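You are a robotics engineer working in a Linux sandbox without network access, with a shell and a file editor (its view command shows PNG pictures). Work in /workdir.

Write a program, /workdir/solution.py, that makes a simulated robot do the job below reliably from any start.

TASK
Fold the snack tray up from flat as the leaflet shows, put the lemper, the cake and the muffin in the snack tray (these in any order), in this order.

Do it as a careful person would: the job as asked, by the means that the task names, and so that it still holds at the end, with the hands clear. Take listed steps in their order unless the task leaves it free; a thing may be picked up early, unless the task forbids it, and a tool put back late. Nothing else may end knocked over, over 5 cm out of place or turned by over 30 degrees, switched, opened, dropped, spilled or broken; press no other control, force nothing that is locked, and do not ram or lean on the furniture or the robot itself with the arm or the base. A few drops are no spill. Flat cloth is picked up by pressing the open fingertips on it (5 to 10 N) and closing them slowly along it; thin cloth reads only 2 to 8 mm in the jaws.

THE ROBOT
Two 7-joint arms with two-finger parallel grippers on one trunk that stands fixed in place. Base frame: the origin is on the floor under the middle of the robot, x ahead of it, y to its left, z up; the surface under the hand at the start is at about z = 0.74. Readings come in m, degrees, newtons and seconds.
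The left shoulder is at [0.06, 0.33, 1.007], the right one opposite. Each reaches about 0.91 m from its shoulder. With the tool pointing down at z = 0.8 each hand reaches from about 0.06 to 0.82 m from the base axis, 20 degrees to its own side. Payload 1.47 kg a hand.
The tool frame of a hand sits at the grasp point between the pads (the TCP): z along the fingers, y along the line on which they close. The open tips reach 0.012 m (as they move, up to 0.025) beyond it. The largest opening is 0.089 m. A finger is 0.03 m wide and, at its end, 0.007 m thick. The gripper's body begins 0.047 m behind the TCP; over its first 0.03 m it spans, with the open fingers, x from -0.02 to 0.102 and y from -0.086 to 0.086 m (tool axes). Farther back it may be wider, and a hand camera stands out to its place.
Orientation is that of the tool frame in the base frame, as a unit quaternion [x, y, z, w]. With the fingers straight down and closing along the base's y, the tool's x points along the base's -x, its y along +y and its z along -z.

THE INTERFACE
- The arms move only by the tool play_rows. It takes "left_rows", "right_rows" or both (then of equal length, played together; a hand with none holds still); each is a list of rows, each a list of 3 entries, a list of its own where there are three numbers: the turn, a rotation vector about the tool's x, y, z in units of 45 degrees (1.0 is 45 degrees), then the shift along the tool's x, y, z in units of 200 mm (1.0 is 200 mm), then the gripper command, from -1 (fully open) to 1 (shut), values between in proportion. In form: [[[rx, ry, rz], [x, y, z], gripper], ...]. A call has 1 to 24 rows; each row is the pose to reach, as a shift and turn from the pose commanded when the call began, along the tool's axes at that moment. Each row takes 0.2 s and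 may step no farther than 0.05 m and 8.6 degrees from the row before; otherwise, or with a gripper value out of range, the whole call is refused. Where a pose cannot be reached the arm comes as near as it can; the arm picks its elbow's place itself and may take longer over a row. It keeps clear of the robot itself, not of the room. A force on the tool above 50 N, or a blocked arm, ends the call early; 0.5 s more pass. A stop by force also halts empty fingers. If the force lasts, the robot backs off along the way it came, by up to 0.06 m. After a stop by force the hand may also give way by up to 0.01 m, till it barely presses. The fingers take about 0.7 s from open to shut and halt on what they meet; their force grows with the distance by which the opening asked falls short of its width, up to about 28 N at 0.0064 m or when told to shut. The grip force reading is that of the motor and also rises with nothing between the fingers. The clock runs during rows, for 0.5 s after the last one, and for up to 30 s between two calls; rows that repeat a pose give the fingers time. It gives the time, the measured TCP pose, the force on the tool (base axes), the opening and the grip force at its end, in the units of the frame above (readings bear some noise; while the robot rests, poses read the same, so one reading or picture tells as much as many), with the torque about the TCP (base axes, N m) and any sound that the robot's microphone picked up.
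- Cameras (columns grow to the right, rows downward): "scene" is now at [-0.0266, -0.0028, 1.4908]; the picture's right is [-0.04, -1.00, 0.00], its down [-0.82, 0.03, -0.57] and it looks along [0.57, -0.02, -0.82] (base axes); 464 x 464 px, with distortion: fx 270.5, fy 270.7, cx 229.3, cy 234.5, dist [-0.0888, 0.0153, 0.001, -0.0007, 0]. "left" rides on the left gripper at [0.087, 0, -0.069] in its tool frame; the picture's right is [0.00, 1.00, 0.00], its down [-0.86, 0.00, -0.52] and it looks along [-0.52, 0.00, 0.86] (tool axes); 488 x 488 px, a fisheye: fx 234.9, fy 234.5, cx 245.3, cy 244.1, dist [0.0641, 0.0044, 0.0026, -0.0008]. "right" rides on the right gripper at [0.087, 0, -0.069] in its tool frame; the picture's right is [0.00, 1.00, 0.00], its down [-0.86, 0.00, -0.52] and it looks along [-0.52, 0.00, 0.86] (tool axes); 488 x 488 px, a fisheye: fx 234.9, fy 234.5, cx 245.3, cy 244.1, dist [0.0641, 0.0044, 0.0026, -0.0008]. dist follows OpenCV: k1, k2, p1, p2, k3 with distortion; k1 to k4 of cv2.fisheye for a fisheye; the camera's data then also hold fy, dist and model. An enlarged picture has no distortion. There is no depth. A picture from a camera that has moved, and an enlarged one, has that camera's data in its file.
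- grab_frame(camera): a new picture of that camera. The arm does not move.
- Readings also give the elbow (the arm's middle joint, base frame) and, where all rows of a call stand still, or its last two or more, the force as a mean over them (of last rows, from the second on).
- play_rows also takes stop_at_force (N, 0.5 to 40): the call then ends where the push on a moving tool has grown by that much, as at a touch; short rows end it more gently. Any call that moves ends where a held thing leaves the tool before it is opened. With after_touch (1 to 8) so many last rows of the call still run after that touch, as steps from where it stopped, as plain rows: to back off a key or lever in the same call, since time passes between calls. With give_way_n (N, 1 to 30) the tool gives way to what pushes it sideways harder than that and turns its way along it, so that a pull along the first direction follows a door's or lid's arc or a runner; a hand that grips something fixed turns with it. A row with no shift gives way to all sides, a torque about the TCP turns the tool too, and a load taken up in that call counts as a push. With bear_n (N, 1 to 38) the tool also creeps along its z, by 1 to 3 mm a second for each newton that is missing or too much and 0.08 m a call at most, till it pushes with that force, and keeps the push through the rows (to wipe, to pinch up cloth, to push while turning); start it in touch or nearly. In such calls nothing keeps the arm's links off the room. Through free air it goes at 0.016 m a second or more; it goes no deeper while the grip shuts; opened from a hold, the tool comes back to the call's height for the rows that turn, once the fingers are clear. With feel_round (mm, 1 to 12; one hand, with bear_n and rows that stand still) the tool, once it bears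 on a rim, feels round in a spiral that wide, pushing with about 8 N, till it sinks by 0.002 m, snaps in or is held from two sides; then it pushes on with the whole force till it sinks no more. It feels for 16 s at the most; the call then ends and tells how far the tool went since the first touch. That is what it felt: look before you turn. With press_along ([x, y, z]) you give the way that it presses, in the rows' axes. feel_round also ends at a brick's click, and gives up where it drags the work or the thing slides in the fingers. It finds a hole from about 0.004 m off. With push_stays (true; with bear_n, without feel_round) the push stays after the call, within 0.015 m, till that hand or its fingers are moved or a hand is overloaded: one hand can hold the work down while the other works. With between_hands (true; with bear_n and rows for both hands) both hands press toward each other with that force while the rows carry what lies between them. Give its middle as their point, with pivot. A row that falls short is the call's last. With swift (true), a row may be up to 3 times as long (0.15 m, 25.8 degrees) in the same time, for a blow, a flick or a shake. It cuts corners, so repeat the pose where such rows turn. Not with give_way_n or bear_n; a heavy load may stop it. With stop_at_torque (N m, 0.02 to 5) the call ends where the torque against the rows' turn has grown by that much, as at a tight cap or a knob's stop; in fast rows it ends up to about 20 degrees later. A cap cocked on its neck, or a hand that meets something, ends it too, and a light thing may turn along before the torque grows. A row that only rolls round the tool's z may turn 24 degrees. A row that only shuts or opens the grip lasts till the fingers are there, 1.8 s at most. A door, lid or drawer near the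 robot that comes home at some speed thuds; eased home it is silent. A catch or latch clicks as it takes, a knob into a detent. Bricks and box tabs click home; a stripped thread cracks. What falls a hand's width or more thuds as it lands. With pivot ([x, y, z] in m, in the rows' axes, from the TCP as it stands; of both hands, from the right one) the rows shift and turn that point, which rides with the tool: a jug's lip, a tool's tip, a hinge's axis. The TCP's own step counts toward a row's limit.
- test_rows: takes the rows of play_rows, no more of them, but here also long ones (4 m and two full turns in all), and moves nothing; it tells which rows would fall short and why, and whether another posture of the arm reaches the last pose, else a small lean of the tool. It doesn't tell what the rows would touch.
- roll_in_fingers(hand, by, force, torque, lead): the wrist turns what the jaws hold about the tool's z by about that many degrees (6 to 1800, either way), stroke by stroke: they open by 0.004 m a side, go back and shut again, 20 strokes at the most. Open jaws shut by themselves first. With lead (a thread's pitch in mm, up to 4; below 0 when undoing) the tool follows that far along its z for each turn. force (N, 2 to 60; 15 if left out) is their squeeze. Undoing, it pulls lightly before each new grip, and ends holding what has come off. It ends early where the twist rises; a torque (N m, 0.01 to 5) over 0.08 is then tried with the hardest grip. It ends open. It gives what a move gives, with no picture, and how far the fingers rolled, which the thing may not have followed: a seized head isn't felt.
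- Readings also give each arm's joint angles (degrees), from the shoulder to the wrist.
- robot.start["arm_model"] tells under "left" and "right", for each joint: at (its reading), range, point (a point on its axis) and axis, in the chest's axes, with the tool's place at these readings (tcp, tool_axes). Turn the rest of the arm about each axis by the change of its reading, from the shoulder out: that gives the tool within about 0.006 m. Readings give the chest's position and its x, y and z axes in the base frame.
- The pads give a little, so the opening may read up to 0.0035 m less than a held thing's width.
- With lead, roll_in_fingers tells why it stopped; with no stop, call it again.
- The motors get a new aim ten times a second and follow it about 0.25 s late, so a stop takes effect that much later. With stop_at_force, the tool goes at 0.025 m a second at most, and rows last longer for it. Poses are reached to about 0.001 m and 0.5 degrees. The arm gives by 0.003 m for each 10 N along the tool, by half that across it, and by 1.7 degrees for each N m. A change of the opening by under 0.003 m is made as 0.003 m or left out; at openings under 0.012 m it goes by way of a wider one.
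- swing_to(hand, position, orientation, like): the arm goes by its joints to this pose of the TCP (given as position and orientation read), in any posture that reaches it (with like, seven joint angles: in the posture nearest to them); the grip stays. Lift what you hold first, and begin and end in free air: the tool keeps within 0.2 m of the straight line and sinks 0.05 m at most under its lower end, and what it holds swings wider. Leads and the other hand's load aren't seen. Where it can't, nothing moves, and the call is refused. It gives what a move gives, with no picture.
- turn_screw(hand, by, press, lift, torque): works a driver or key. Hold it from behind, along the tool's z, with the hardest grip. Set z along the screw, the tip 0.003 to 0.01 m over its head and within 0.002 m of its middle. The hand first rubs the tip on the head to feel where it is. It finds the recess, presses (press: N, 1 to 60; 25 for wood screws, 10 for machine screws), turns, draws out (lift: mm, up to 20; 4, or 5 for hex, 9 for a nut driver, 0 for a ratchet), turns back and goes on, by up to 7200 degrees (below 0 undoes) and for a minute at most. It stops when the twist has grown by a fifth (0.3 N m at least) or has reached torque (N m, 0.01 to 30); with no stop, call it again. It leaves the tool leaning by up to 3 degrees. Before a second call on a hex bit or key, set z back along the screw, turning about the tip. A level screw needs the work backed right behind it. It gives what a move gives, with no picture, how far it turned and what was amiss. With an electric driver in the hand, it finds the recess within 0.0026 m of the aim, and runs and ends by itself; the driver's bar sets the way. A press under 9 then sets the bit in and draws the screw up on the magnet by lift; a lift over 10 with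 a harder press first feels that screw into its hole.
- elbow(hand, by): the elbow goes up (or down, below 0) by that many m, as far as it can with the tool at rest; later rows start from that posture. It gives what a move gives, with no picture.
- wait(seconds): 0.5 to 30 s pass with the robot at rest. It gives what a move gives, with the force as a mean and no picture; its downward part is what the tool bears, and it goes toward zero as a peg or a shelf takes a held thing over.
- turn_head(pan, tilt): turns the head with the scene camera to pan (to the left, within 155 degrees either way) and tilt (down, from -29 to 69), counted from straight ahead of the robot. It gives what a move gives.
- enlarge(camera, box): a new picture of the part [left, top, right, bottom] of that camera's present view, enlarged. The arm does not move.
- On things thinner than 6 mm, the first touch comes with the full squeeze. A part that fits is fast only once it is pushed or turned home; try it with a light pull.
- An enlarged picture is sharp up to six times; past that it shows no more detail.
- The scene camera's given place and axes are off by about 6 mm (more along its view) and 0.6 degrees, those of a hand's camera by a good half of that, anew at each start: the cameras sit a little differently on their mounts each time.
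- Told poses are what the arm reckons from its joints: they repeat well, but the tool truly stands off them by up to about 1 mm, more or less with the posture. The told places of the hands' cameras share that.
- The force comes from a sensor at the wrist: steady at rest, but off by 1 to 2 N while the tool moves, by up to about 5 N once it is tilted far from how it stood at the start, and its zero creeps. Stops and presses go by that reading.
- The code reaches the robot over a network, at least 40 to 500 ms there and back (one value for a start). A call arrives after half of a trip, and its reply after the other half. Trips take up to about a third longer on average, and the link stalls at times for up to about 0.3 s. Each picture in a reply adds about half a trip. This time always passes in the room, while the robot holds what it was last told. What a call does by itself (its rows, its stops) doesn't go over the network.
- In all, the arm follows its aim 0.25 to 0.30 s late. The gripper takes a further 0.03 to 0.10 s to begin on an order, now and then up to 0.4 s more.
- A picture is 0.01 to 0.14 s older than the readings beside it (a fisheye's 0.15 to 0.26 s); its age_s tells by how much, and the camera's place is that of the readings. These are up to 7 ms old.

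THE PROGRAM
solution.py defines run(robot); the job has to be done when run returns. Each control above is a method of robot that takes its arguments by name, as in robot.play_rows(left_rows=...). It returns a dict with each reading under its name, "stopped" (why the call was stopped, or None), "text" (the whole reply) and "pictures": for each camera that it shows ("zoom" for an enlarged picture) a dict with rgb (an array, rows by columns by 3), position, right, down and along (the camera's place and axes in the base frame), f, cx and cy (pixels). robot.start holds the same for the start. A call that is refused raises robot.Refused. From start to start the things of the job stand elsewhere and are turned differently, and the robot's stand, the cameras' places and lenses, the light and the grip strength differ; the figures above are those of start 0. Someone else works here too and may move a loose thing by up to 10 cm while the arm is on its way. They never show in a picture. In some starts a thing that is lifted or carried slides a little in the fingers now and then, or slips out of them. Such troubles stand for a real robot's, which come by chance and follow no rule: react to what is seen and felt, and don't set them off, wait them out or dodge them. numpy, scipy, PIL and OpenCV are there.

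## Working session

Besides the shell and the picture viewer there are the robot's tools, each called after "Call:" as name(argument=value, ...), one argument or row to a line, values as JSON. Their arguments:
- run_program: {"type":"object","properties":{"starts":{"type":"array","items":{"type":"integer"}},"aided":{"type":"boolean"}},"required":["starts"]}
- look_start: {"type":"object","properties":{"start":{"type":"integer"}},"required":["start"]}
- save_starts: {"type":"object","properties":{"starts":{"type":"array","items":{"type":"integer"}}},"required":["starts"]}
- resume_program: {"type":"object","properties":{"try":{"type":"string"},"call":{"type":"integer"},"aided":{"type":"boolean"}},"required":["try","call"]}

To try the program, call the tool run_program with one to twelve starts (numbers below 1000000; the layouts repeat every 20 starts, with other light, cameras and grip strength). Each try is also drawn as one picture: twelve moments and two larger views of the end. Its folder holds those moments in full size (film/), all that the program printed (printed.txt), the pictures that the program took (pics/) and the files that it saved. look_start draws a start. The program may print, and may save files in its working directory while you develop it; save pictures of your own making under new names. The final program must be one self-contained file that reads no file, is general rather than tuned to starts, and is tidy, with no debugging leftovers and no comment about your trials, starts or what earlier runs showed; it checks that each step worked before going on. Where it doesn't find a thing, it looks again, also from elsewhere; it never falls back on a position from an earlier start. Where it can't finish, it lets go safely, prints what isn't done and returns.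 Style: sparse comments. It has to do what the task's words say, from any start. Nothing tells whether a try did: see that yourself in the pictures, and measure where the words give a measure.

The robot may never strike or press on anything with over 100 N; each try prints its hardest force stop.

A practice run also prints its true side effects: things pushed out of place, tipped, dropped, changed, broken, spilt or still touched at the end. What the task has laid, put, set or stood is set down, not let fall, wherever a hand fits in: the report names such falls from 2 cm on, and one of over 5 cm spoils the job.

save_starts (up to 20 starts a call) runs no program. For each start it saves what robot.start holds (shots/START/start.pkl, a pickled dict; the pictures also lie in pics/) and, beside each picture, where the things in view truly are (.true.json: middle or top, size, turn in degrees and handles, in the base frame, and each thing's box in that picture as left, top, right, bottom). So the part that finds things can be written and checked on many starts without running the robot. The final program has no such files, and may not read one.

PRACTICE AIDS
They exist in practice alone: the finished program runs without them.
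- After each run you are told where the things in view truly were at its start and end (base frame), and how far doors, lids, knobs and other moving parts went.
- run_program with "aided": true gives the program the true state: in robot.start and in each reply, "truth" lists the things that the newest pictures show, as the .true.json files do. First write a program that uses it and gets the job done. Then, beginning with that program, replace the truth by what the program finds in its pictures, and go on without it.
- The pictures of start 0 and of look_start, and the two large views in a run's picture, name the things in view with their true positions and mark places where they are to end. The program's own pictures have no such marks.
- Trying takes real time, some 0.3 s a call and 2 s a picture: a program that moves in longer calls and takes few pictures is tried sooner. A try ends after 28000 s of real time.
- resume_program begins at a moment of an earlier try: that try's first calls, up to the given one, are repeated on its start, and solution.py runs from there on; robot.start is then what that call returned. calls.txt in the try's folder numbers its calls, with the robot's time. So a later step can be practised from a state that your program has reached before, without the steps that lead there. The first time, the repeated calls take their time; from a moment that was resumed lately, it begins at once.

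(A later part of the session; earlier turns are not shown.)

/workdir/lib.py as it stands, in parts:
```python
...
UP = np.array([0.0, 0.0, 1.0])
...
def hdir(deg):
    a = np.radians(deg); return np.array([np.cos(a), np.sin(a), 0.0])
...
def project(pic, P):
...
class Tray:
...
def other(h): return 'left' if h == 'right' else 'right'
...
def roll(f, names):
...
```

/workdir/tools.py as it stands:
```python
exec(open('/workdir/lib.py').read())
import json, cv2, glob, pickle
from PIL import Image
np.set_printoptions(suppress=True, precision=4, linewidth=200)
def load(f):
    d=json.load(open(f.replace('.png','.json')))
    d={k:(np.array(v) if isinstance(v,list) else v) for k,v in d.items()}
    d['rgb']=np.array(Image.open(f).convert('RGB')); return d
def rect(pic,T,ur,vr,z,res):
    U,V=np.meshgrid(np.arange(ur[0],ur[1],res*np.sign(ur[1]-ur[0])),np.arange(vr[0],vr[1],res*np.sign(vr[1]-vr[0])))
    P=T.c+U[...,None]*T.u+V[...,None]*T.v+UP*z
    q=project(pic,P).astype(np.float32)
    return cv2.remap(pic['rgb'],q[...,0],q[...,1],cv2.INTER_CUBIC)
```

View /workdir/v/a.png

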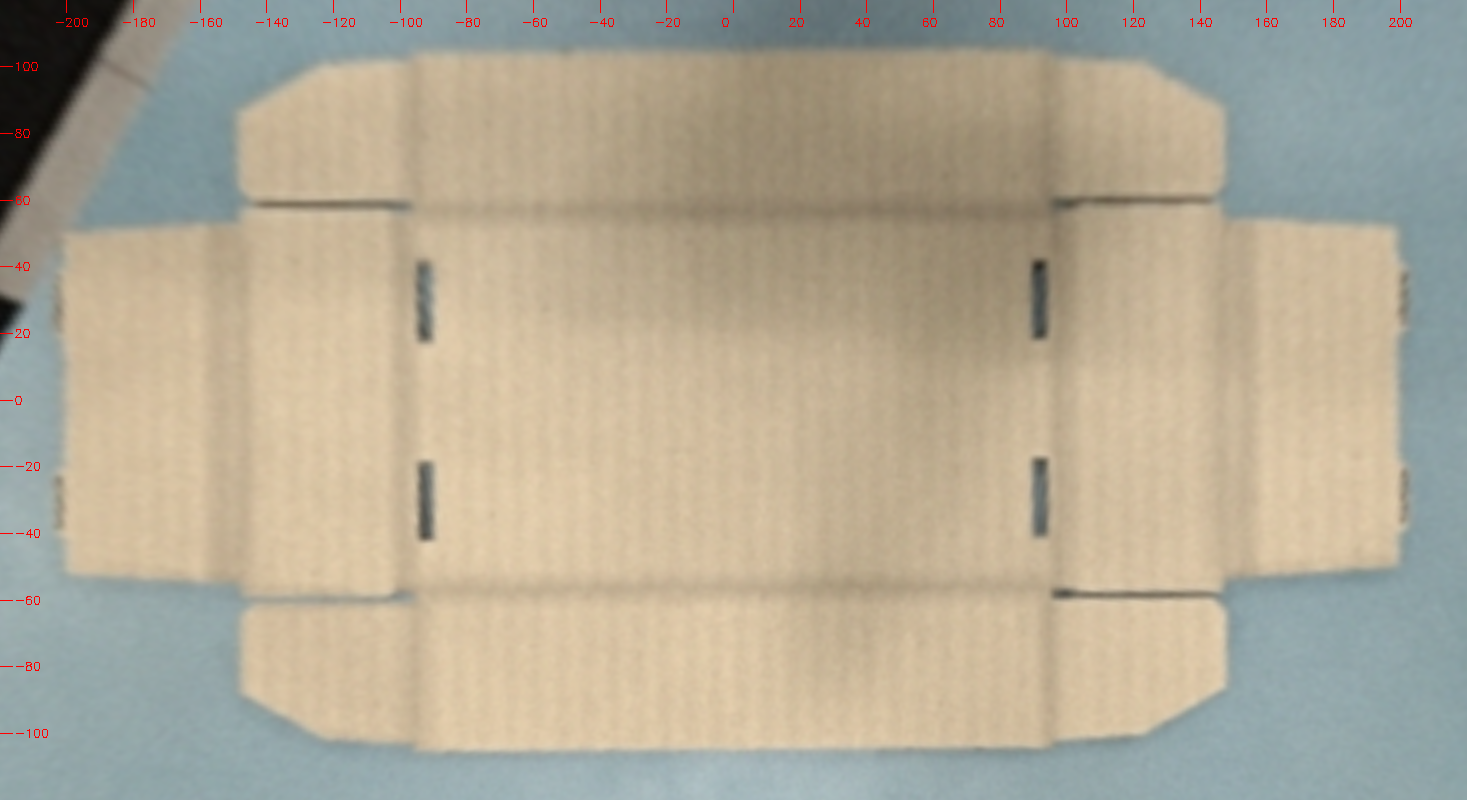

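```bash
cd /workdir; cat > t.py <<'EOF'
exec(open('tools.py').read())
def feat(rgb):
    L=np.log(rgb.astype(np.float32)+8); return np.stack([L[...,2]-L[...,0], L[...,1]-(L[...,0]+L[...,2])/2, L.mean(-1)],-1)
for s in range(20):
    TT={}
    for f in glob.glob(f'shots/{s}/pics/*.true.json'):
        for t in json.load(open(f))['things']: TT[t['name']]=t
    T=Tray(TT['snack tray']['centre'],TT['snack tray']['yaw']); out=f'{s:2d} '
    for cam in ('scene','left','right'):
        pic=load(glob.glob(f'shots/{s}/pics/*{cam}.png')[0]); F=feat(cv2.blur(pic['rgb'],(3,3)))
        def at(P):
            q=project(pic,np.array(P)); ok=((q>0)&(q<F.shape[0]-1)).all(1)&(np.hypot(*(q-F.shape[0]/2).T)<230)&((q[:,1]<290)|(cam=='scene'))
            q=q[ok].round().astype(int); return np.median(F[q[:,1],q[:,0]],0) if len(q) else np.full(3,np.nan)
        v=F[...,0][F[...,2]>np.log(60)]; hst,e=np.histogram(v,np.arange(-1,1.5,0.02)); hst=np.convolve(hst,np.ones(5),'same')
        p90=np.percentile(v,92); ref=np.median(F[(np.abs(F[...,0]-p90)<0.12)&(F[...,2]>np.log(60))],0)
        card=at([T(u,v,0.003) for u in(-.07,0,.07) for v in(-.03,0,.03)])
        out+=f"| {cam[0]} ref {ref[0]:.2f} {ref[1]:.2f} {np.exp(ref[2]):3.0f} card {card[0]-ref[0]:.2f} {card[1]-ref[1]:5.2f} {card[2]-ref[2]:5.2f}"
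        if cam=='scene':
            for n,dz in(('cake',.016),('muffin',.014),('lemper',.017)):
                c=np.array(TT[n]['centre'])+UP*dz; a=at([c+[i,j,0] for i in(-.008,.008) for j in(-.008,.008)])-ref; out+=f" {n[0]} {a[0]:5.2f} {a[1]:5.2f} {a[2]:5.2f}"
            c=np.array(TT['cake']['centre']);c[2]=.749; d=hdir(TT['cake']['yaw']); a=at([c+d*k+np.cross(UP,d)*j for k in(-.052,.052) for j in(-.04,0,.04)])-ref; out+=f" b {a[0]:5.2f} {a[1]:5.2f} {a[2]:5.2f}"
    print(out)
EOF
python3 t.py
```

```text
 0 | s ref 0.12 0.07 135 card -0.45 -0.01  0.13 c -0.62 -0.39  0.02 m -0.88  0.14 -0.01 l  0.06 -0.03 -0.05 b -0.33 -0.04  0.28| l ref 0.14 0.06 145 card -0.43 -0.02  0.12| r ref 0.17 0.07 153 card -0.43 -0.02  0.09
 1 | s ref 0.10 0.07 132 card -0.43 -0.02  0.18 c -0.71 -0.51 -0.03 m -0.80  0.12  0.08 l -0.04 -0.06 -0.20 b -0.29 -0.04  0.27| l ref 0.15 0.05 150 card -0.41 -0.01  0.19| r ref 0.08 0.07 128 card nan   nan   nan
 2 | s ref 0.24 0.07 123 card -0.43 -0.02  0.16 c -0.77 -0.58 -0.22 m -0.93  0.16  0.02 l  0.03 -0.06 -0.04 b -0.34 -0.04  0.17| l ref 0.29 0.06 176 card -0.42 -0.02  0.16| r ref 0.32 0.05 134 card -0.42 -0.02  0.14
 3 | s ref 0.18 0.05 149 card -0.43 -0.02  0.12 c -0.73 -0.55 -0.07 m -0.86  0.13  0.20 l  0.05 -0.07 -0.06 b -0.30 -0.04  0.27| l ref 0.16 0.04 168 card -0.42 -0.02  0.13| r ref 0.16 0.04 200 card -0.41 -0.02  0.09
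 4 | s ref 0.13 0.06 124 card -0.44 -0.02  0.23 c -0.74 -0.51 -0.06 m -0.77  0.10  0.21 l  0.08 -0.04 -0.12 b -0.30 -0.04  0.30| l ref 0.18 0.07 138 card -0.43 -0.02  0.21| r ref 0.10 0.06 121 card -0.42 -0.03  0.17
 5 | s ref 0.19 0.05 182 card -0.41 -0.02  0.18 c -0.68 -0.49 -0.07 m -0.81  0.17  0.11 l  0.14 -0.07 -0.21 b -0.30 -0.03  0.17| l ref 0.07 0.03 171 card -0.41 -0.01  0.20| r ref 0.11 0.04 160 card -0.41 -0.02  0.12
 6 | s ref 0.15 0.06 142 card -0.42 -0.02  0.18 c -0.57 -0.33  0.01 m -0.72  0.09  0.17 l -0.13 -0.05 -0.70 b -0.33 -0.04  0.33| l ref 0.16 0.05 172 card -0.42 -0.02  0.19| r ref 0.03 0.03 152 card -0.41 -0.02  0.16
 7 | s ref 0.05 0.05 153 card -0.42 -0.02  0.16 c -0.71 -0.49 -0.04 m -0.65  0.09  0.18 l -0.07 -0.06 -0.20 b -0.26 -0.03  0.23| l ref 0.06 0.05 166 card -0.42 -0.01  0.15| r ref 0.14 0.07 144 card -0.41 -0.02  0.09
 8 | s ref 0.24 0.04 145 card -0.43 -0.03  0.19 c -0.73 -0.55 -0.13 m -0.93  0.16  0.14 l  0.20 -0.09 -0.20 b -0.33 -0.04  0.26| l ref 0.21 0.05 166 card -0.42 -0.02  0.17| r ref 0.36 0.07 173 card -0.41 -0.02  0.16
 9 | s ref 0.13 0.08 134 card -0.43 -0.02  0.24 c -0.69 -0.42 -0.16 m -0.89  0.15 -0.02 l  0.18 -0.09 -0.25 b -0.33 -0.04  0.22| l ref 0.19 0.06 125 card -0.43 -0.02  0.24| r ref 0.05 0.07 131 card -0.41 -0.03  0.24
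10 | s ref 0.28 0.06 165 card -0.42 -0.02  0.26 c -0.69 -0.48 -0.04 m -0.72  0.10  0.16 l  0.19 -0.07 -0.08 b -0.32 -0.04  0.31| l ref 0.19 0.04 203 card -0.32  0.03  0.21| r ref 0.26 0.06 173 card -0.41 -0.02  0.20
11 | s ref 0.14 0.04 123 card -0.43 -0.03  0.22 c -0.76 -0.55 -0.11 m -0.93  0.16  0.13 l  0.25 -0.08 -0.26 b -0.34 -0.04  0.24| l ref 0.15 0.05 166 card -0.42 -0.02  0.19| r ref 0.20 0.05 206 card -0.37 -0.01  0.18
12 | s ref 0.18 0.07 146 card -0.43 -0.02  0.18 c -0.75 -0.57 -0.12 m -0.96  0.18 -0.08 l  0.22 -0.07 -0.30 b -0.33 -0.04  0.21| l ref 0.19 0.07 167 card -0.42 -0.02  0.18| r ref 0.20 0.07 173 card -0.41 -0.02  0.23
13 | s ref 0.10 0.07 124 card -0.44 -0.02  0.18 c -0.73 -0.52 -0.05 m -0.93  0.16  0.15 l  0.10 -0.06 -0.08 b -0.33 -0.04  0.31| l ref 0.08 0.06 156 card -0.42 -0.02  0.16| r ref 0.05 0.07 141 card -0.41 -0.02  0.14
14 | s ref 0.19 0.08 138 card -0.42 -0.03  0.23 c -0.76 -0.53 -0.15 m -0.96  0.17  0.06 l  0.14 -0.09 -0.25 b -0.34 -0.04  0.18| l ref 0.17 0.08 148 card -0.43 -0.02  0.21| r ref 0.20 0.08 142 card -0.40 -0.02  0.26
15 | s ref 0.22 0.06 136 card -0.42 -0.03  0.21 c -0.62 -0.36 -0.09 m -0.81  0.11  0.13 l -0.11 -0.05 -0.07 b -0.32 -0.04  0.21| l ref 0.19 0.04 137 card -0.41 -0.02  0.18| r ref 0.19 0.05 134 card -0.41 -0.03  0.17
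16 | s ref 0.17 0.05 149 card -0.41 -0.02  0.17 c -0.74 -0.57 -0.06 m -0.91  0.16  0.04 l  0.21 -0.07 -0.15 b -0.32 -0.04  0.25| l ref 0.19 0.05 176 card -0.40 -0.01  0.16| r ref 0.14 0.05 150 card -0.40 -0.02  0.17
17 | s ref 0.37 0.07 145 card -0.42 -0.03  0.13 c -0.56 -0.30 -0.04 m -0.73  0.08  0.17 l  0.09 -0.07 -0.37 b -0.33 -0.05  0.15| l ref 0.25 0.03 212 card -0.40 -0.01  0.14| r ref 0.30 0.06 163 card -0.42 -0.02  0.14
18 | s ref 0.37 0.08 133 card -0.44 -0.02  0.14 c -0.67 -0.36 -0.11 m -0.88  0.13 -0.02 l  0.32 -0.08 -0.37 b -0.30 -0.04  0.18| l ref 0.21 0.06 150 card -0.43 -0.02  0.17| r ref 0.17 0.06 142 card -0.43 -0.02  0.12
19 | s ref 0.10 0.06 168 card -0.40 -0.02  0.19 c -0.73 -0.52 -0.21 m -0.80  0.15  0.11 l  0.04 -0.07 -0.35 b -0.29 -0.03  0.16| l ref 0.08 0.07 182 card -0.36 -0.01  0.17| r ref 0.09 0.06 172 card -0.38 -0.01  0.14
```

```bash
mkdir -p /workdir/src; cd /workdir/src; cat > a_base.py <<'EOF'
"""Fold the snack tray up from its flat blank, then put the lemper, the cake and the muffin in it.

Tray axes: u runs along the tray toward the robot's left, v across it toward the robot.
"""
import re

import cv2
import numpy as np
from scipy.optimize import least_squares
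from scipy.spatial.transform import Rotation as Rot

TABLE = 0.74
MM = 0.001
UP = np.array([0.0, 0.0, 1.0])
HANDS = ('left', 'right')
SIDE = {'left': 1, 'right': -1}
OTHER = {'left': 'right', 'right': 'left'}
NEAR, FAR = 1, -1


class Trouble(Exception):
    """A step did not go as planned."""


def unit(v):
    v = np.asarray(v, float)
    return v / np.linalg.norm(v)


def heading(deg):
    return np.array([np.cos(np.radians(deg)), np.sin(np.radians(deg)), 0.0])


def polar(r, deg):
    return r * heading(deg)[:2]


def rotation(axis, deg):
    return Rot.from_rotvec(unit(axis) * deg, degrees=True).as_matrix()


def angle_between(R, S):
    return np.degrees(Rot.from_matrix(R.T @ S).magnitude())


class Place:
    """Position and heading of a thing on the table; called with millimetres along its own axes."""

    def __init__(self, x, y, yaw):
        self.xyw = np.array([x, y, yaw], float)
        self.centre = np.array([x, y, TABLE])
        self.yaw, self.u, self.v = yaw, heading(yaw), heading(yaw + 90)

    def __call__(self, u, v, z=0.0):
        return self.centre + (self.u * u + self.v * v + UP * z) * MM

    def points(self, local):
        return self.centre + np.asarray(local) @ np.array([self.u, self.v, UP])[:np.shape(local)[-1]] * MM

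    def local(self, p):
        return (np.asarray(p) - self.centre) @ np.array([self.u, self.v, UP]).T / MM

    def gap(self, other):
        """How far the middle or an end of the tray lies off its place in `other`, in metres."""
        return max(np.linalg.norm(self(u, 0) - other(u, 0)) for u in (-100, 100))


EOF
cat > b_vision.py <<'EOF'
# ---------------------------------------------------------------- pictures

class View:
    """A picture with its colours taken relative to the blue of the table."""

    def __init__(self, pic, mount=np.zeros(6)):
        self.pic = pic
        self.given = np.array([pic['right'], pic['down'], pic['along']], float).T
        self.position, self.axes = self.mounted(mount)
        rgb = cv2.GaussianBlur(pic['rgb'].astype(np.float32), (0, 0), 0.7)
        log = np.log(rgb + 8)
        colour = np.dstack([log[..., 2] - log[..., 0], log[..., 1] - (log[..., 0] + log[..., 2]) / 2, log.mean(2)])
        lit = colour[colour[..., 2] > np.log(50)]
        bluest = np.percentile(lit[:, 0], 90)
        self.colour = colour - np.median(lit[np.abs(lit[:, 0] - bluest) < 0.1], 0)

    def mounted(self, mount):
        """The camera's place and axes, corrected by a shift (mm) and turn (degrees) in its own axes."""
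        turn = Rot.from_rotvec(mount[3:], degrees=True).as_matrix()
        return np.asarray(self.pic['position']) + self.given @ mount[:3] * MM, self.given @ turn

    def pixels(self, points):
        pic = self.pic
        x, y, z = np.moveaxis((points - self.position) @ self.axes, -1, 0)
        r = np.hypot(x, y) + 1e-12
        t = np.arctan2(r, z)
        if pic.get('model') == 'fisheye':
            k = pic['dist']
            scale = t * (1 + k[0] * t**2 + k[1] * t**4 + k[2] * t**6 + k[3] * t**8) / r
            a, b = x * scale, y * scale
        else:
            k1, k2, p1, p2, k3 = pic.get('dist', np.zeros(5))
            a, b = x / z, y / z
            q = a * a + b * b
            scale = 1 + k1 * q + k2 * q**2 + k3 * q**3
            a, b = (a * scale + 2 * p1 * a * b + p2 * (q + 2 * a * a),
                    b * scale + p1 * (q + 2 * b * b) + 2 * p2 * a * b)
        out = np.stack([pic['cx'] + pic['f'] * a, pic['cy'] + pic.get('fy', pic['f']) * b], -1)
        return np.where((t < 1.05)[..., None], out, -99).astype(np.float32)

    def sample(self, xy, z=TABLE):
        """Blueness, greenness and brightness at an array of points of a level plane; dark if unseen."""
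        q = self.pixels(np.dstack([xy, np.full(xy.shape[:2], z)]))
        return np.moveaxis(cv2.remap(self.colour, q[..., 0], q[..., 1], cv2.INTER_LINEAR,
                                     borderValue=(-0.25, 0, -9)), -1, 0)

    def cast(self, points, z=TABLE):
        """Where the camera sees these points against a level plane."""
        return hit(self.position, points - self.position, z)


def hit(origin, rays, z=TABLE):
    return origin[:2] + rays[..., :2] * (z - origin[2]) / np.minimum(rays[..., 2:], -1e-3)


def is_table(blue, green, light):
    return (blue > -0.17) & (blue < 0.2) & (np.abs(green) < 0.07) & (light > -1.0)


def is_card(blue, green, light):
    return (blue < -0.27) & (blue > -0.65) & (np.abs(green) < 0.09) & (light > -1.2)


class Grid:
    """Square cells on the table round a point; rows run along x, columns along y."""

    def __init__(self, centre, half, cell):
        self.cell, self.origin = cell, np.asarray(centre)[:2] - half
        steps = [np.arange(int(2 * h / cell) + 1) * cell for h in np.broadcast_to(half, 2)]
        self.xy = self.origin + np.dstack(np.meshgrid(*steps, indexing='ij'))

    def paint(self, outlines):
        mask = np.zeros(self.xy.shape[:2], np.uint8)
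        for outline in outlines:
            corners = np.round((outline - self.origin) / self.cell * 16).astype(np.int32)[:, ::-1]
            cv2.fillConvexPoly(mask, cv2.convexHull(np.ascontiguousarray(corners)), 1, shift=4)
        return mask

    def read(self, image, xy):
        index = np.round((xy[..., :2] - self.origin) / self.cell).astype(int)
        index = np.clip(index, 0, np.array(image.shape) - 1)
        return image[index[..., 0], index[..., 1]]


def disc(radius):
    return cv2.getStructuringElement(cv2.MORPH_ELLIPSE, (2 * radius + 1,) * 2)


# ---------------------------------------------------------------- the tray's shape

# Millimetres. Creases are named ('wall', side), ('ear', end, side) and ('outer' | 'top' | 'inner', end).
CARD = 3.0
WALL_CREASE, WALL_HEIGHT, EAR_CREASE, END_CREASE = 56.5, 47.5, 94.5, 98.5
EAR_OUTLINE = [(0, 3.2), (49, 3.2), (52.5, 6.5), (52.5, 30), (28, 44.5), (0, 45.5)]
END_PANELS = [('outer', 48.0, 57.5, 57.5), ('top', 6.5, 54.0, 53.5), ('inner', 45.3, 53.5, 50.8)]
FLAT = {}


def panels(angles):
    """Corners of the card's panels in the tray's axes, for crease angles in degrees (0 if not given)."""
    def slab(origin, a, b, outline):
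        mid = origin + np.array(outline) @ np.array([a, b])
        half = np.cross(a, b) * CARD / 2
        return np.vstack([mid + half, mid - half])

    def turned(a, b, crease):
        cos, sin = polar(1, angles.get(crease, 0))
        return a * cos + b * sin, b * cos - a * sin

    def oblong(a, b0, b1):
        return [(-a, b0), (a, b0), (a, b1), (-a, b1)]

    U, V, Z = np.eye(3)
    middle = Z * CARD / 2
    out = [slab(middle, U, V, oblong(END_CREASE, -WALL_CREASE, WALL_CREASE))]
    for side in (NEAR, FAR):
        origin = middle + V * side * WALL_CREASE
        rise, inward = turned(V * side, Z, ('wall', side))
        out.append(slab(origin, U, rise, oblong(EAR_CREASE, 0, WALL_HEIGHT)))
        for end in (1, -1):
            along = turned(U * end, inward, ('ear', end, side))[0]
            out.append(slab(origin + U * end * EAR_CREASE, along, rise, EAR_OUTLINE))
    for end in (1, -1):
        origin, along, inward = middle + U * end * END_CREASE, U * end, Z
        for name, length, root, tip in END_PANELS:
            along, inward = turned(along, inward, (name, end))
            out.append(slab(origin, along, V, [(0, -root), (0, root), (length, tip), (length, -tip)]))
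            origin = origin + along * length
    return out


def outlines(view, place, angles):
    return [view.cast(place.points(corners)) for corners in panels(angles)]


def card_map(view, grid):
    colour = view.sample(grid.xy)
    return is_card(*colour).astype(np.float32) - is_table(*colour)


def search_tray(view, guess, angles, reach, turns):
    """The best match of the tray's outline within `reach` of the guess, and its score (2 at best)."""
    cell, half = 3 * MM, 0.27
    grid, patch = Grid(guess.centre, np.add(reach, half), cell), Grid(guess.centre, half, cell)
    seen = card_map(view, grid)
    best = (-9, guess)
    for turn in turns:
        inside = patch.paint(outlines(view, Place(*guess.xyw + (0, 0, turn)), angles))
        around = cv2.dilate(inside, disc(5)) - inside
        within = inside - cv2.erode(inside, disc(10))
        template = within / within.sum() - around / around.sum()
        scores = cv2.matchTemplate(seen, template.astype(np.float32), cv2.TM_CCORR)
        i, j = np.unravel_index(scores.argmax(), scores.shape)
        if scores[i, j] > best[0]:
            xy = guess.centre[:2] + grid.xy[i, j] - patch.origin
            best = (scores[i, j], Place(*xy, guess.yaw + turn))
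    return best[1], best[0]


def best_shape(view, place, shapes):
    """Of several sets of crease angles, the first that explains the picture about as well as any."""
    grid = Grid(place.centre, 0.27, 1.5 * MM)
    seen = card_map(view, grid)
    scores = np.array([(seen * grid.paint(outlines(view, place, shape))).sum() for shape in shapes])
    return shapes[np.argmax(scores > scores.max() - 25)]


class Edges:
    """Points on the expected outline of the tray, matched to card-to-table edges in one view."""

    def __init__(self, view, place, angles, reach):
        self.view = view
        shapes = outlines(view, place, angles)
        first = np.cumsum([0] + [len(shape) for shape in shapes])
        corners = np.vstack(shapes)
        samples = []
        for shape, offset in zip(shapes, first):
            hull = cv2.convexHull((shape / MM).astype(np.float32), returnPoints=False).ravel() + offset
            for i, j in zip(hull, np.roll(hull, -1)):
                n = int(np.linalg.norm(corners[j] - corners[i]) / 0.004)
                samples += [(i, j, (k + 0.5) / n) for k in range(n)]
        i, j, t = np.array(samples).T
        i, j, t = i.astype(int), j.astype(int), t[:, None]
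        along = corners[j] - corners[i]
        points = corners[i] + along * t
        normal = along[:, ::-1] * (1, -1) / np.linalg.norm(along, axis=1, keepdims=True)

        grid = Grid(place.centre, 0.3, MM)
        covered = grid.paint(shapes)
        exposed = sum(grid.read(covered, points + normal * d) for d in (0.002, 0.005)) == 0

        # Steps along each normal are about half a pixel long.
        pixel = [view.pixels(np.c_[points + normal * d, np.full(len(points), TABLE)]) for d in (0, MM)]
        step = np.clip(0.5 * MM / (np.linalg.norm(pixel[1] - pixel[0], axis=1) + 1e-6), 0.2 * MM, 2 * MM)
        span = 5
        offsets = np.arange(-45, 46) * step[:, None]
        colour = view.sample(points[:, None] + normal[:, None] * offsets[..., None])
        table, card = is_table(*colour), is_card(*colour)
        rise = np.clip(colour[0], -0.5, 0.05)
        rise = np.roll(rise, -2, 1) + np.roll(rise, -1, 1) - np.roll(rise, 1, 1) - np.roll(rise, 2, 1)
        likely = np.roll(table, -span, 1) & np.roll(card, span, 1) & (np.abs(offsets) < reach + step[:, None])
        likely[:, :span] = likely[:, -span:] = False
        k = np.where(likely, rise * (1 - 0.3 * np.abs(offsets) / reach), -9).argmax(1).clip(1, 89)
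        rows = np.arange(len(k))
        a, b, c = (rise[rows, k + d] for d in (-1, 0, 1))
        offset = offsets[rows, k] + step * np.clip((a - c) / 2 / np.minimum(a - 2 * b + c, -1e-3), -1, 1)
        found = exposed & likely[rows, k] & (b > 0.2)
        visible = (table | card)[:, 45 - span] & (table | card)[:, 45 + span]
        self.expected = (exposed & (visible | found)).sum()

        self.i, self.j, self.t, self.normal = i[found], j[found], t[found], normal[found]
        self.sigma = 0.3 * MM + step[found]
        seen = np.c_[points + normal * offset[:, None], np.full(len(points), TABLE)][found]
        self.rays = (seen - view.position) @ view.axes

    def misfit(self, corners, position, axes):
        points = corners[self.i] * (1 - self.t) + corners[self.j] * self.t
        off = hit(position, points - position) - hit(position, self.rays @ axes.T)
        return (off * self.normal).sum(1) / self.sigma


def agreement(edges, misfit):
    return (np.abs(misfit) < 2).sum() / max(sum(e.expected for e in edges), 60)


def fit_tray(view, place, angles, slack):
    """Refine the tray's place and the creases named in `slack` (how far each may be off, in degrees).

    Returns the place, the angles and the share of the visible outline that agrees with them."""
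    names = list(slack)
    start = np.r_[place.xyw, [angles.get(name, 0) for name in names]]
    spread = np.r_[0.02, 0.02, 10, list(slack.values())]

    def unpack(x):
        values = start + x * spread
        return Place(*values[:3]), {**angles, **dict(zip(names, values[3:]))}

    def misfit(x):
        place, angles = unpack(x)
        return edges.misfit(place.points(np.vstack(panels(angles))), view.position, view.axes)

    x = np.zeros(len(start))
    for reach in (0.012, 0.006, 0.003):
        edges = Edges(view, *unpack(x), reach)
        x = least_squares(lambda x: np.r_[misfit(x) * 0.003 / reach, x * 3], x, loss='soft_l1', max_nfev=12).x
    return *unpack(x), agreement([edges], misfit(x))


def fit_mounts(pictures, place):
    """From several pictures (hand, picture) of the flat blank: its place, both cameras' mount errors, the agreement."""
    corners = np.vstack(panels(FLAT))
    spread = np.r_[0.02, 0.02, 10, ([3.0] * 3 + [0.35] * 3) * 2]
    start = np.r_[place.xyw, np.zeros(12)]
    views = [View(pic) for _, pic in pictures]

    def unpack(x):
        values = start + x * spread
        return Place(*values[:3]), {'left': values[3:9], 'right': values[9:]}

    def misfit(x):
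        place, mounts = unpack(x)
        return np.concatenate([e.misfit(place.points(corners), *e.view.mounted(mounts[hand]))
                               for e, (hand, _) in zip(edges, pictures)])

    x = np.zeros(15)
    for reach in (0.016, 0.008, 0.004, 0.003):
        place, mounts = unpack(x)
        for view, (hand, _) in zip(views, pictures):
            view.position, view.axes = view.mounted(mounts[hand])
        edges = [Edges(view, place, FLAT, reach) for view in views]
        x = least_squares(lambda x: np.r_[misfit(x) * 0.003 / reach, x * 2], x, loss='soft_l1', max_nfev=15).x
    return *unpack(x), agreement(edges, misfit(x))


EOF
cd ..; cat > vt.py <<'EOF'
import json, glob, pickle, time, sys
from PIL import Image
for f in ('a_base','b_vision','c_room'):
    try: exec(open(f'/workdir/src/{f}.py').read())
    except FileNotFoundError: pass
np.set_printoptions(suppress=True, precision=4, linewidth=200)
def load(f):
    d=json.load(open(f.replace('.png','.json')))
    d={k:(np.array(v) if isinstance(v,list) else v) for k,v in d.items()}
    d['rgb']=np.array(Image.open(f).convert('RGB')); return d
def truth(s):
    T={}
    for f in glob.glob(f'/workdir/shots/{s}/pics/*.true.json'):
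        for t in json.load(open(f))['things']: T[t['name']]=t
    return T
def draw(view,place,angles,scale=1.0):
    im=cv2.resize(view.pic['rgb'],None,fx=scale,fy=scale,interpolation=cv2.INTER_CUBIC)
    for c in panels(angles):
        n=len(c)//2; P=place.points((c[:n]+c[n:])/2)
        P=np.vstack([np.linspace(P[i],P[(i+1)%n],8) for i in range(n)])
        q=view.pixels(P); q=(q[q[:,0]>-90]+0.5)*scale-0.5
        if len(q): cv2.polylines(im,[np.round(q*16).astype(np.int32)],False,(255,0,0),1,cv2.LINE_AA,4)
    return im
def sheet(ims,cols,out='/workdir/v/a.png'):
    ims=list(ims); ims+= [np.zeros_like(ims[0])]*(-len(ims)%cols)
    Image.fromarray(np.vstack([np.hstack(ims[i:i+cols]) for i in range(0,len(ims),cols)])).save(out)
EOF
cat > t.py <<'EOF'
exec(open('vt.py').read())
for s in range(20):
    t=truth(s)['snack tray']; v=View(load(glob.glob(f'shots/{s}/pics/*scene.png')[0])); t0=time.time()
    p,sc=search_tray(v,Place(0.5,0.1,90),FLAT,(0.3,0.45),range(-88,92,4)); t1=time.time()
    q,_,ag=fit_tray(v,p,FLAT,{})
    print(s,round(sc,2),round(ag,2),((q.xyw[:2]-t['centre'][:2])*1000).round(1),round((q.yaw-t['yaw']+90)%180-90,1),round(t1-t0,2),round(time.time()-t1,2))
for r,P in (('041_start6',Place(0.447,0.2,30)),('041_start9',Place(0.492,0.218,132))):
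    pics=[(f.split('_')[-1][:-4],load(f)) for f in sorted(glob.glob(f'runs/{r}/pics/*.png')) if 'scene' not in f and '000_' not in f]
    t0=time.time(); q,m,ag=fit_mounts(pics,P); print(q.xyw,m,ag,time.time()-t0)
    for sub in ([0,2,3,5],[0,1,3,4],[0,1,2],[3,4,5]):
        q2,m2,ag=fit_mounts([pics[i] for i in sub],P); print(sub,q2.xyw,m2['left'].round(2),m2['right'].round(2),round(ag,2))
    for h,pic in pics:
        a=fit_tray(View(pic),P,FLAT,{}); b=fit_tray(View(pic,m[h]),P,FLAT,{}); print(h,a[0].xyw,round(a[2],2),b[0].xyw,round(b[2],2))
EOF
python3 t.py
```

```text
0 1.77 1.0 [ -8.6 -10.2] 0.5 0.19 0.1
1 1.71 0.99 [-6.   8.5] -0.7 0.15 0.1
2 1.72 0.99 [ -1.5 -10.2] 0.1 0.16 0.09
3 1.81 0.99 [-3.9  7.3] 0.7 0.15 0.09
4 1.76 0.95 [-0.7  8.2] 0.3 0.15 0.1
5 1.71 0.9 [ 4.4 -0.5] 0.9 0.15 0.09
6 1.78 0.97 [-9.   3.8] -0.1 0.15 0.09
7 1.71 0.96 [-2.5 15.4] 0.4 0.14 0.1
8 1.67 0.86 [-3.   7.2] 1.3 0.14 0.09
9 1.49 0.59 [16.1  9.1] -0.3 0.14 0.11
10 1.48 0.69 [ 1.5 -5.2] -0.2 0.16 0.09
11 1.7 0.88 [-0.   1.5] 0.3 0.14 0.09
12 1.63 0.85 [11.1  3.8] 0.1 0.15 0.1
13 1.77 0.98 [-1.7  4.2] 0.2 0.17 0.1
14 1.78 0.98 [7.7 3.2] -0.2 0.16 0.1
15 1.73 0.94 [10.6 15.8] -0.1 0.14 0.09
16 1.73 0.99 [9.1 0.3] -0.8 0.14 0.09
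17 1.78 0.98 [ 6.7 16.3] 0.3 0.14 0.08
18 1.81 0.99 [14.6 -5.4] 0.1 0.14 0.09
19 1.74 0.97 [9.4 0.3] 0.5 0.13 0.08
[ 0.4469  0.2008 29.2206] {'left': array([ 3.1992, -0.2784,  2.4427,  0.0825, -0.822 ,  0.7329]), 'right': array([-0.2874, -1.1669,  0.8072, -0.0022,  0.1169,  0.6205])} 0.9773351648351648 0.664886474609375
[0, 2, 3, 5] [ 0.447   0.2009 29.2844] [ 1.83 -0.94  2.    0.02 -0.51  0.79] [ 0.88 -1.44  0.65 -0.02 -0.09  0.4 ] 1.0
[0, 1, 3, 4] [ 0.447   0.2007 29.8516] [ 3.16 -0.07  2.6   0.08 -0.61  0.17] [-1.97 -1.24  0.67  0.06  0.53  0.14] 0.98
[0, 1, 2] [ 0.4464  0.1999 30.2709] [ 1.07 -0.21  2.52  0.09 -0.09 -0.07] [0. 0. 0. 0. 0. 0.] 0.97
[3, 4, 5] [ 0.4475  0.2015 29.7448] [-0. -0.  0. -0.  0. -0.] [-0.02 -1.3   0.87 -0.04  0.2   0.09] 0.98
left [ 0.4479  0.2001 30.1805] 0.92 [ 0.4463  0.2004 29.1723] 1.0
left [ 0.4472  0.1999 30.2902] 0.88 [ 0.4466  0.2006 29.3021] 0.95
left [ 0.4463  0.2007 30.2282] 0.93 [ 0.4461  0.2004 29.177 ] 0.99
right [ 0.4488  0.201  29.6623] 0.99 [ 0.4476  0.2013 29.2126] 0.99
right [ 0.4482  0.2027 29.8076] 0.92 [ 0.4471  0.2008 29.2569] 0.96
right [ 0.4458  0.2017 29.7303] 0.97 [ 0.448   0.2014 29.2001] 0.99
[  0.4915   0.2187 131.0473] {'left': array([ 0.18  ,  2.1776,  3.9882,  0.0037, -0.1413,  0.0649]), 'right': array([ 1.471 , -1.3221,  1.6032, -0.0132, -0.2064,  0.2477])} 0.9787816563997263 0.6313779354095459
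[0, 2, 3, 5] [  0.4914   0.2187 131.0818] [-0.14  1.38  3.44 -0.07 -0.06  0.03] [ 1.74 -1.46  1.49 -0.04 -0.24  0.15] 0.99
[0, 1, 3, 4] [  0.4914   0.2188 131.2809] [ 0.28  2.38  4.25  0.02 -0.08 -0.13] [ 1.08 -1.44  1.56 -0.01 -0.09  0.05] 0.97
[0, 1, 2] [  0.4918   0.2185 131.1721] [-0.29  2.12  3.99 -0.01 -0.01 -0.01] [0. 0. 0. 0. 0. 0.] 0.98
[3, 4, 5] [  0.491    0.2188 131.4012] [-0.  0. -0.  0. -0. -0.] [ 1.52 -1.26  1.7  -0.01 -0.12 -0.1 ] 0.98
left [  0.4927   0.2168 131.122 ] 0.93 [  0.4916   0.2185 131.0045] 0.99
left [  0.4946   0.2209 131.2298] 0.88 [  0.4916   0.2187 131.1096] 0.94
left [  0.49     0.2209 131.135 ] 0.95 [  0.492    0.2181 131.0141] 1.0
right [  0.4914   0.2199 131.3297] 0.95 [  0.4913   0.2189 131.0254] 0.98
right [  0.4905   0.2188 131.4294] 0.9 [  0.4914   0.2187 131.1041] 0.96
right [  0.4917   0.2168 131.336 ] 0.97 [  0.491    0.2192 131.0292] 0.99
```

```bash
cd /workdir/src; python3 - <<'EOF'
s=open('b_vision.py').read()
s=s.replace("""def agreement(edges, misfit):""","""def robust(misfit):
    return misfit / (1 + misfit**2) ** 0.3


def agreement(edges, misfit):""")
s=s.replace("""x = least_squares(lambda x: np.r_[misfit(x) * 0.003 / reach, x * 3], x, loss='soft_l1', max_nfev=12).x""","""x = least_squares(lambda x: np.r_[robust(misfit(x) * 0.003 / reach), x * 2], x, max_nfev=12).x""")
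s=s.replace("""x = least_squares(lambda x: np.r_[misfit(x) * 0.003 / reach, x * 2], x, loss='soft_l1', max_nfev=15).x""","""x = least_squares(lambda x: np.r_[robust(misfit(x) * 0.003 / reach), x * 6], x, max_nfev=15).x""")
open('b_vision.py','w').write(s)
EOF
cat > c_room.py <<'EOF'
# ---------------------------------------------------------------- room to work

def border(corners, step=20):
    corners = np.array(corners, float)
    sides = zip(corners, np.roll(corners, -1, 0))
    return np.vstack([np.linspace(a, b, int(np.linalg.norm(b - a) / step) + 1, endpoint=False) for a, b in sides])


class Needs:
    """What a stage of the work asks of the tray's place: bare table, and points that the hands have to reach."""

    def __init__(self, bare, reaches):
        self.bare, self.reaches = border(bare), reaches


BLANK = border([(u * end, v * end) for end in (1, -1)
                for u, v in ((202, 54), (150, 57), (150, 90), (124, 105), (-124, 105), (-150, 90), (-150, 57), (-202, 54))])
WHOLE_BLANK = Needs(
    [(-250, 20), (-205, 60), (-150, 110), (-40, 128), (10, 128), (150, 110), (205, 60), (245, 0), (245, -100),
     (150, -135), (110, -175), (20, -175), (-20, -140), (-150, -135), (-205, -60), (-250, -20)],
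    [('left', (122, 115), 0.21, 0.7), ('left', (-95, -145), 0.3, 0.7),
     ('right', (-122, -115), 0.3, 0.75), ('right', (0, 0), 0.45, 0.74)])
LAST_END = Needs(
    [(-125, 75), (235, 75), (290, 30), (290, -100), (60, -115), (-125, -90)],
    [('left', (98, 0), 0.3, 0.7), ('right', (95, 145), 0.3, 0.71), ('right', (55, 0), 0.3, 0.72)])
FILLING = Needs([(-105, 65), (105, 65), (105, -80), (-105, -80)], [('right', (55, 0), 0.3, 0.72)])


def spread_out(places, local):
    """Tray points (mm) on the table for each row of x, y, yaw."""
    cos, sin = np.cos(np.radians(places[:, 2:])), np.sin(np.radians(places[:, 2:]))
    u, v = np.array(local, float).reshape(-1, 2).T * MM
    return np.dstack([places[:, :1] + cos * u - sin * v, places[:, 1:2] + sin * u + cos * v])


def lack(margin, wanted):
    """A cost that sets in below the wanted margin and is 1 where none is left."""
    return (np.maximum(wanted - margin, 0) / wanted) ** 2


class Room:
    """How far each spot of the table is from its edge and from other things."""

    def __init__(self, view, place, angles, shoulders):
        self.grid, self.shoulders = Grid((0.5, 0.1), (0.45, 0.65), 3 * MM), shoulders
        bare = is_table(*view.sample(self.grid.xy)).astype(np.uint8)
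        bare |= cv2.dilate(self.grid.paint(outlines(view, place, angles)), disc(4))
        bare = cv2.morphologyEx(bare, cv2.MORPH_CLOSE, disc(1))
        labels = cv2.connectedComponents(bare)[1]
        bare = (labels == self.grid.read(labels, place.centre)).astype(np.uint8)
        top = self.grid.paint([self.grid.xy[bare > 0]])
        self.to_edge = self.distances(top)
        self.to_things = self.distances(bare | (1 - cv2.erode(top, disc(5))))
        self.shift = np.zeros(2)

    def distances(self, mask):
        inside, outside = (cv2.distanceTransform(m, cv2.DIST_L2, 5) for m in (mask, 1 - mask))
        return (inside - outside) * self.grid.cell

    def margin(self, distances, places, local):
        return self.grid.read(distances, spread_out(places, local) - self.shift).min(1)

    def reach_margin(self, places, hand, point, least, most):
        far = np.linalg.norm(spread_out(places, point)[:, 0] - self.shoulders[hand][:2], axis=1)
        return np.minimum(far - least, most - far)

    def cost(self, places, needs):
        """Under 0.3 is roomy, over 1 is cramped."""
        cost = lack(self.margin(self.to_things, places, needs.bare), 0.025) + ((places[:, 2] - 90) / 25) ** 2
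        cost += lack(self.margin(self.to_edge, places, needs.bare), 0.015)
        return cost + sum(lack(self.reach_margin(places, *reach), 0.06) for reach in needs.reaches)

    def better_place(self, place, needs):
        """A place that suits the work clearly better than the present one, or None."""
        ranges = np.arange(0.34, 0.6, 0.008), np.arange(-0.05, 0.37, 0.008), np.arange(74, 107, 4)
        places = np.vstack([place.xyw, np.stack(np.meshgrid(*ranges), -1).reshape(-1, 3)])
        cost = self.cost(places, needs) + np.linalg.norm(places[:, :2] - place.xyw[:2], axis=1)
        return Place(*places[cost.argmin()]) if cost[0] > cost.min() + 0.15 else None

    def route(self, start, goal, outline, grips):
        """Places from start to goal, bowed away from other things, and the least margin of the hands.

        grips lists each hand with its point on the tray."""
        t = np.linspace(0, 1, 13)[:, None]
        best = (np.inf,)
        for dx in np.arange(-4, 5) * 0.015:
            for dy in np.arange(-4, 5) * 0.015:
                places = start.xyw + (goal.xyw - start.xyw) * t + np.sin(np.pi * t) * (dx, dy, 0)
                margin = np.min([np.minimum(self.reach_margin(places, hand, point, 0.26, 0.73),
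                                            self.margin(self.to_edge, places, point) - 0.015)
                                 for hand, point in grips], 0)
                cost = lack(self.margin(self.to_things, places, outline), 0.03).sum() + lack(margin, 0.04).sum()
                best = min(best, (cost + np.hypot(dx, dy), dx, dy, margin.min(), places), key=lambda b: b[0])
        return [Place(*p) for p in best[4]], best[3]


EOF
cd ..; cat > t.py <<'EOF'
exec(open('vt.py').read())
SH={'left':np.array([0.06,0.33,1.0]),'right':np.array([0.06,-0.33,1.0])}
ims=[]
for s in range(20):
    t=truth(s)['snack tray']; v=View(load(glob.glob(f'shots/{s}/pics/*scene.png')[0])); t0=time.time()
    p,sc=search_tray(v,Place(0.5,0.1,90),FLAT,(0.3,0.45),range(-88,92,4))
    q,_,ag=fit_tray(v,p,FLAT,{}); room=Room(v,q,FLAT,SH); room.shift=np.array(t['centre'][:2])-q.xyw[:2]; q=Place(*t['centre'][:2],q.yaw)
    g=room.better_place(q,WHOLE_BLANK); G=g or q; g2=room.better_place(G,LAST_END); G2=g2 or G
    rt=[room.route(q,G,BLANK,[('left',(163,d*70)),('right',(-163,-d*70))]) for d in(1,-1)]
    R=max(rt,key=lambda r:r[1]); P=np.array([p.xyw for p in R[0]])
    mg=lambda G,N:(round(room.margin(room.to_things,G.xyw[None],N.bare)[0]*1000),[round(room.reach_margin(G.xyw[None],*r)[0]*1000) for r in N.reaches])
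    print(s,q.xyw.round(2),'->',g and g.xyw,room.cost(G.xyw[None],WHOLE_BLANK).round(2),mg(G,WHOLE_BLANK),'|',g2 and g2.xyw,room.cost(G2.xyw[None],LAST_END).round(2),mg(G2,LAST_END),'| cage',[round(r[1]*1000) for r in rt],'clr',(room.margin(room.to_things,P,BLANK)[[0,1,2,4,6]]*1000).round(),round(time.time()-t0,1))
    qq=v.pixels(np.dstack([room.grid.xy,np.full(room.grid.xy.shape[:2],TABLE)])); im=cv2.remap(v.pic['rgb'],qq[...,0],qq[...,1],cv2.INTER_CUBIC)
    im[room.to_things<0]//=2; im[room.to_edge<0]//=3
    px=lambda xy:np.round((xy-room.shift-room.grid.origin)/room.grid.cell).astype(np.int32)[:,::-1]
    for pl,loc,col in((G,WHOLE_BLANK.bare,(255,0,0)),(G,BLANK,(255,255,0)),(G2,LAST_END.bare,(0,255,0))): cv2.polylines(im,[px(spread_out(pl.xyw[None],loc)[0])],True,col,1)
    ims.append(np.ascontiguousarray(im[::-1,::-1][50:270,20:340]))
sheet(ims,5)
EOF
python3 t.py
```

```text
0 [  0.48   0.07 112.49] -> [ 0.412  0.094 90.   ] [0.01] (30, [53, 103, 194, 101]) | None [0.] (90, [78, 151, 126]) | cage [31, 124] clr [47. 56. 60. 61. 63.] 0.5
1 [  0.44   0.27 104.27] -> [ 0.356  0.294 78.   ] [0.68] (18, [25, 147, 135, 49]) | [ 0.412  0.174 90.   ] [0.] (48, [57, 76, 59]) | cage [25, 48] clr [15. 29. 41. 66. 78.] 0.5
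2 [ 0.45  0.28 96.11] -> [ 0.396  0.278 82.   ] [0.25] (22, [44, 195, 110, 45]) | [ 0.404  0.214 94.   ] [0.46] (19, [38, 52, 31]) | cage [53, 96] clr [13. 27. 41. 62. 70.] 0.5
3 [  0.45   0.14 117.66] -> [ 0.444  0.19  90.   ] [0.] (24, [60, 121, 112, 94]) | [ 0.428  0.166 90.   ] [0.] (100, [74, 78, 57]) | cage [5, 118] clr [10. 28. 44. 70. 85.] 0.5
4 [  0.56   0.19 109.31] -> [ 0.484  0.206 90.   ] [0.] (24, [99, 90, 70, 57]) | [ 0.452  0.15  90.   ] [0.] (92, [100, 84, 57]) | cage [-2, 105] clr [16. 29. 41. 54. 62.] 0.5
5 [ 0.47  0.26 66.94] -> [ 0.42   0.254 86.   ] [0.08] (22, [49, 170, 99, 54]) | [ 0.412  0.182 90.   ] [0.02] (25, [56, 69, 53]) | cage [52, 39] clr [10. 29. 46. 74. 81.] 0.5
6 [ 0.47  0.25 28.93] -> [ 0.436  0.238 86.   ] [0.03] (28, [62, 150, 98, 59]) | [ 0.412  0.174 90.   ] [0.] (48, [57, 76, 59]) | cage [66, 39] clr [10. 28. 39. 50. 53.] 0.5
7 [ 0.46  0.08 76.33] -> [ 0.436  0.086 90.   ] [0.] (25, [78, 78, 178, 111]) | None [0.] (79, [103, 149, 117]) | cage [57, 47] clr [58. 59. 62. 65. 68.] 0.4
8 [ 0.39  0.13 58.23] -> [ 0.38   0.286 78.   ] [0.38] (22, [43, 173, 126, 46]) | [ 0.404  0.174 86.   ] [0.03] (27, [56, 67, 62]) | cage [40, 36] clr [ 9. 24. 37. 68. 90.] 0.5
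9 [  0.57   0.29 131.57] -> [ 0.5   0.19 90.  ] [0.] (26, [115, 70, 67, 59]) | [ 0.46   0.142 90.   ] [0.] (66, [110, 88, 58]) | cage [-136, 4] clr [ 17.  43.  67. 104.  95.] 0.5
10 [  0.63   0.09 100.86] -> [ 0.492  0.118 90.   ] [0.05] (26, [120, 46, 113, 118]) | None [0.] (55, [147, 96, 57]) | cage [11, 63] clr [13. 16. 26. 30. 41.] 0.4
11 [ 0.48  0.21 33.31] -> [ 0.476  0.206 90.   ] [0.] (52, [91, 98, 77, 62]) | [ 0.436  0.158 90.   ] [0.] (66, [83, 83, 60]) | cage [88, 16] clr [11. 18. 21. 35. 48.] 0.5
12 [ 0.37  0.13 39.27] -> [ 0.412  0.238 86.   ] [0.18] (21, [39, 172, 116, 72]) | [ 0.412  0.174 90.   ] [0.] (87, [57, 76, 59]) | cage [43, 15] clr [ 9. 23. 31. 30. 28.] 0.5
13 [ 0.47  0.12 75.15] -> [ 0.444  0.15  90.   ] [0.] (25, [65, 104, 136, 125]) | None [0.] (66, [93, 87, 61]) | cage [54, 96] clr [28. 32. 33. 39. 38.] 0.5
14 [ 0.46  0.3  90.81] -> [ 0.428  0.254 86.   ] [0.06] (28, [57, 163, 93, 50]) | [ 0.412  0.174 90.   ] [0.] (42, [57, 76, 59]) | cage [63, 90] clr [85. 83. 81. 75. 67.] 0.4
15 [ 0.47  0.27 94.91] -> [ 0.444  0.23  90.   ] [0.] (28, [60, 136, 86, 61]) | [ 0.412  0.174 90.   ] [0.] (91, [57, 76, 59]) | cage [60, 168] clr [61. 62. 64. 70. 72.] 0.5
16 [ 0.46  0.26 84.18] -> [ 0.428  0.246 86.   ] [0.04] (24, [56, 160, 99, 56]) | [ 0.412  0.174 90.   ] [0.] (82, [57, 76, 59]) | cage [61, 90] clr [29. 32. 35. 41. 51.] 0.5
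17 [  0.39   0.19 106.29] -> [ 0.428  0.246 86.   ] [0.06] (21, [56, 160, 99, 56]) | [ 0.412  0.174 90.   ] [0.] (94, [57, 76, 59]) | cage [-44, 93] clr [84. 81. 81. 81. 81.] 0.5
18 [ 0.43  0.12 94.06] -> [ 0.412  0.118 90.   ] [0.08] (23, [44, 116, 180, 120]) | None [0.] (81, [70, 129, 106]) | cage [26, 87] clr [28. 30. 30. 34. 37.] 0.5
19 [  0.47   0.26 119.53] -> [ 0.436  0.006 86.   ] [0.38] (19, [122, 31, 224, 54]) | [ 0.412  0.214 94.   ] [0.41] (24, [46, 50, 27]) | cage [2, 48] clr [ 16.  13.   6. -16. -43.] 0.5
```

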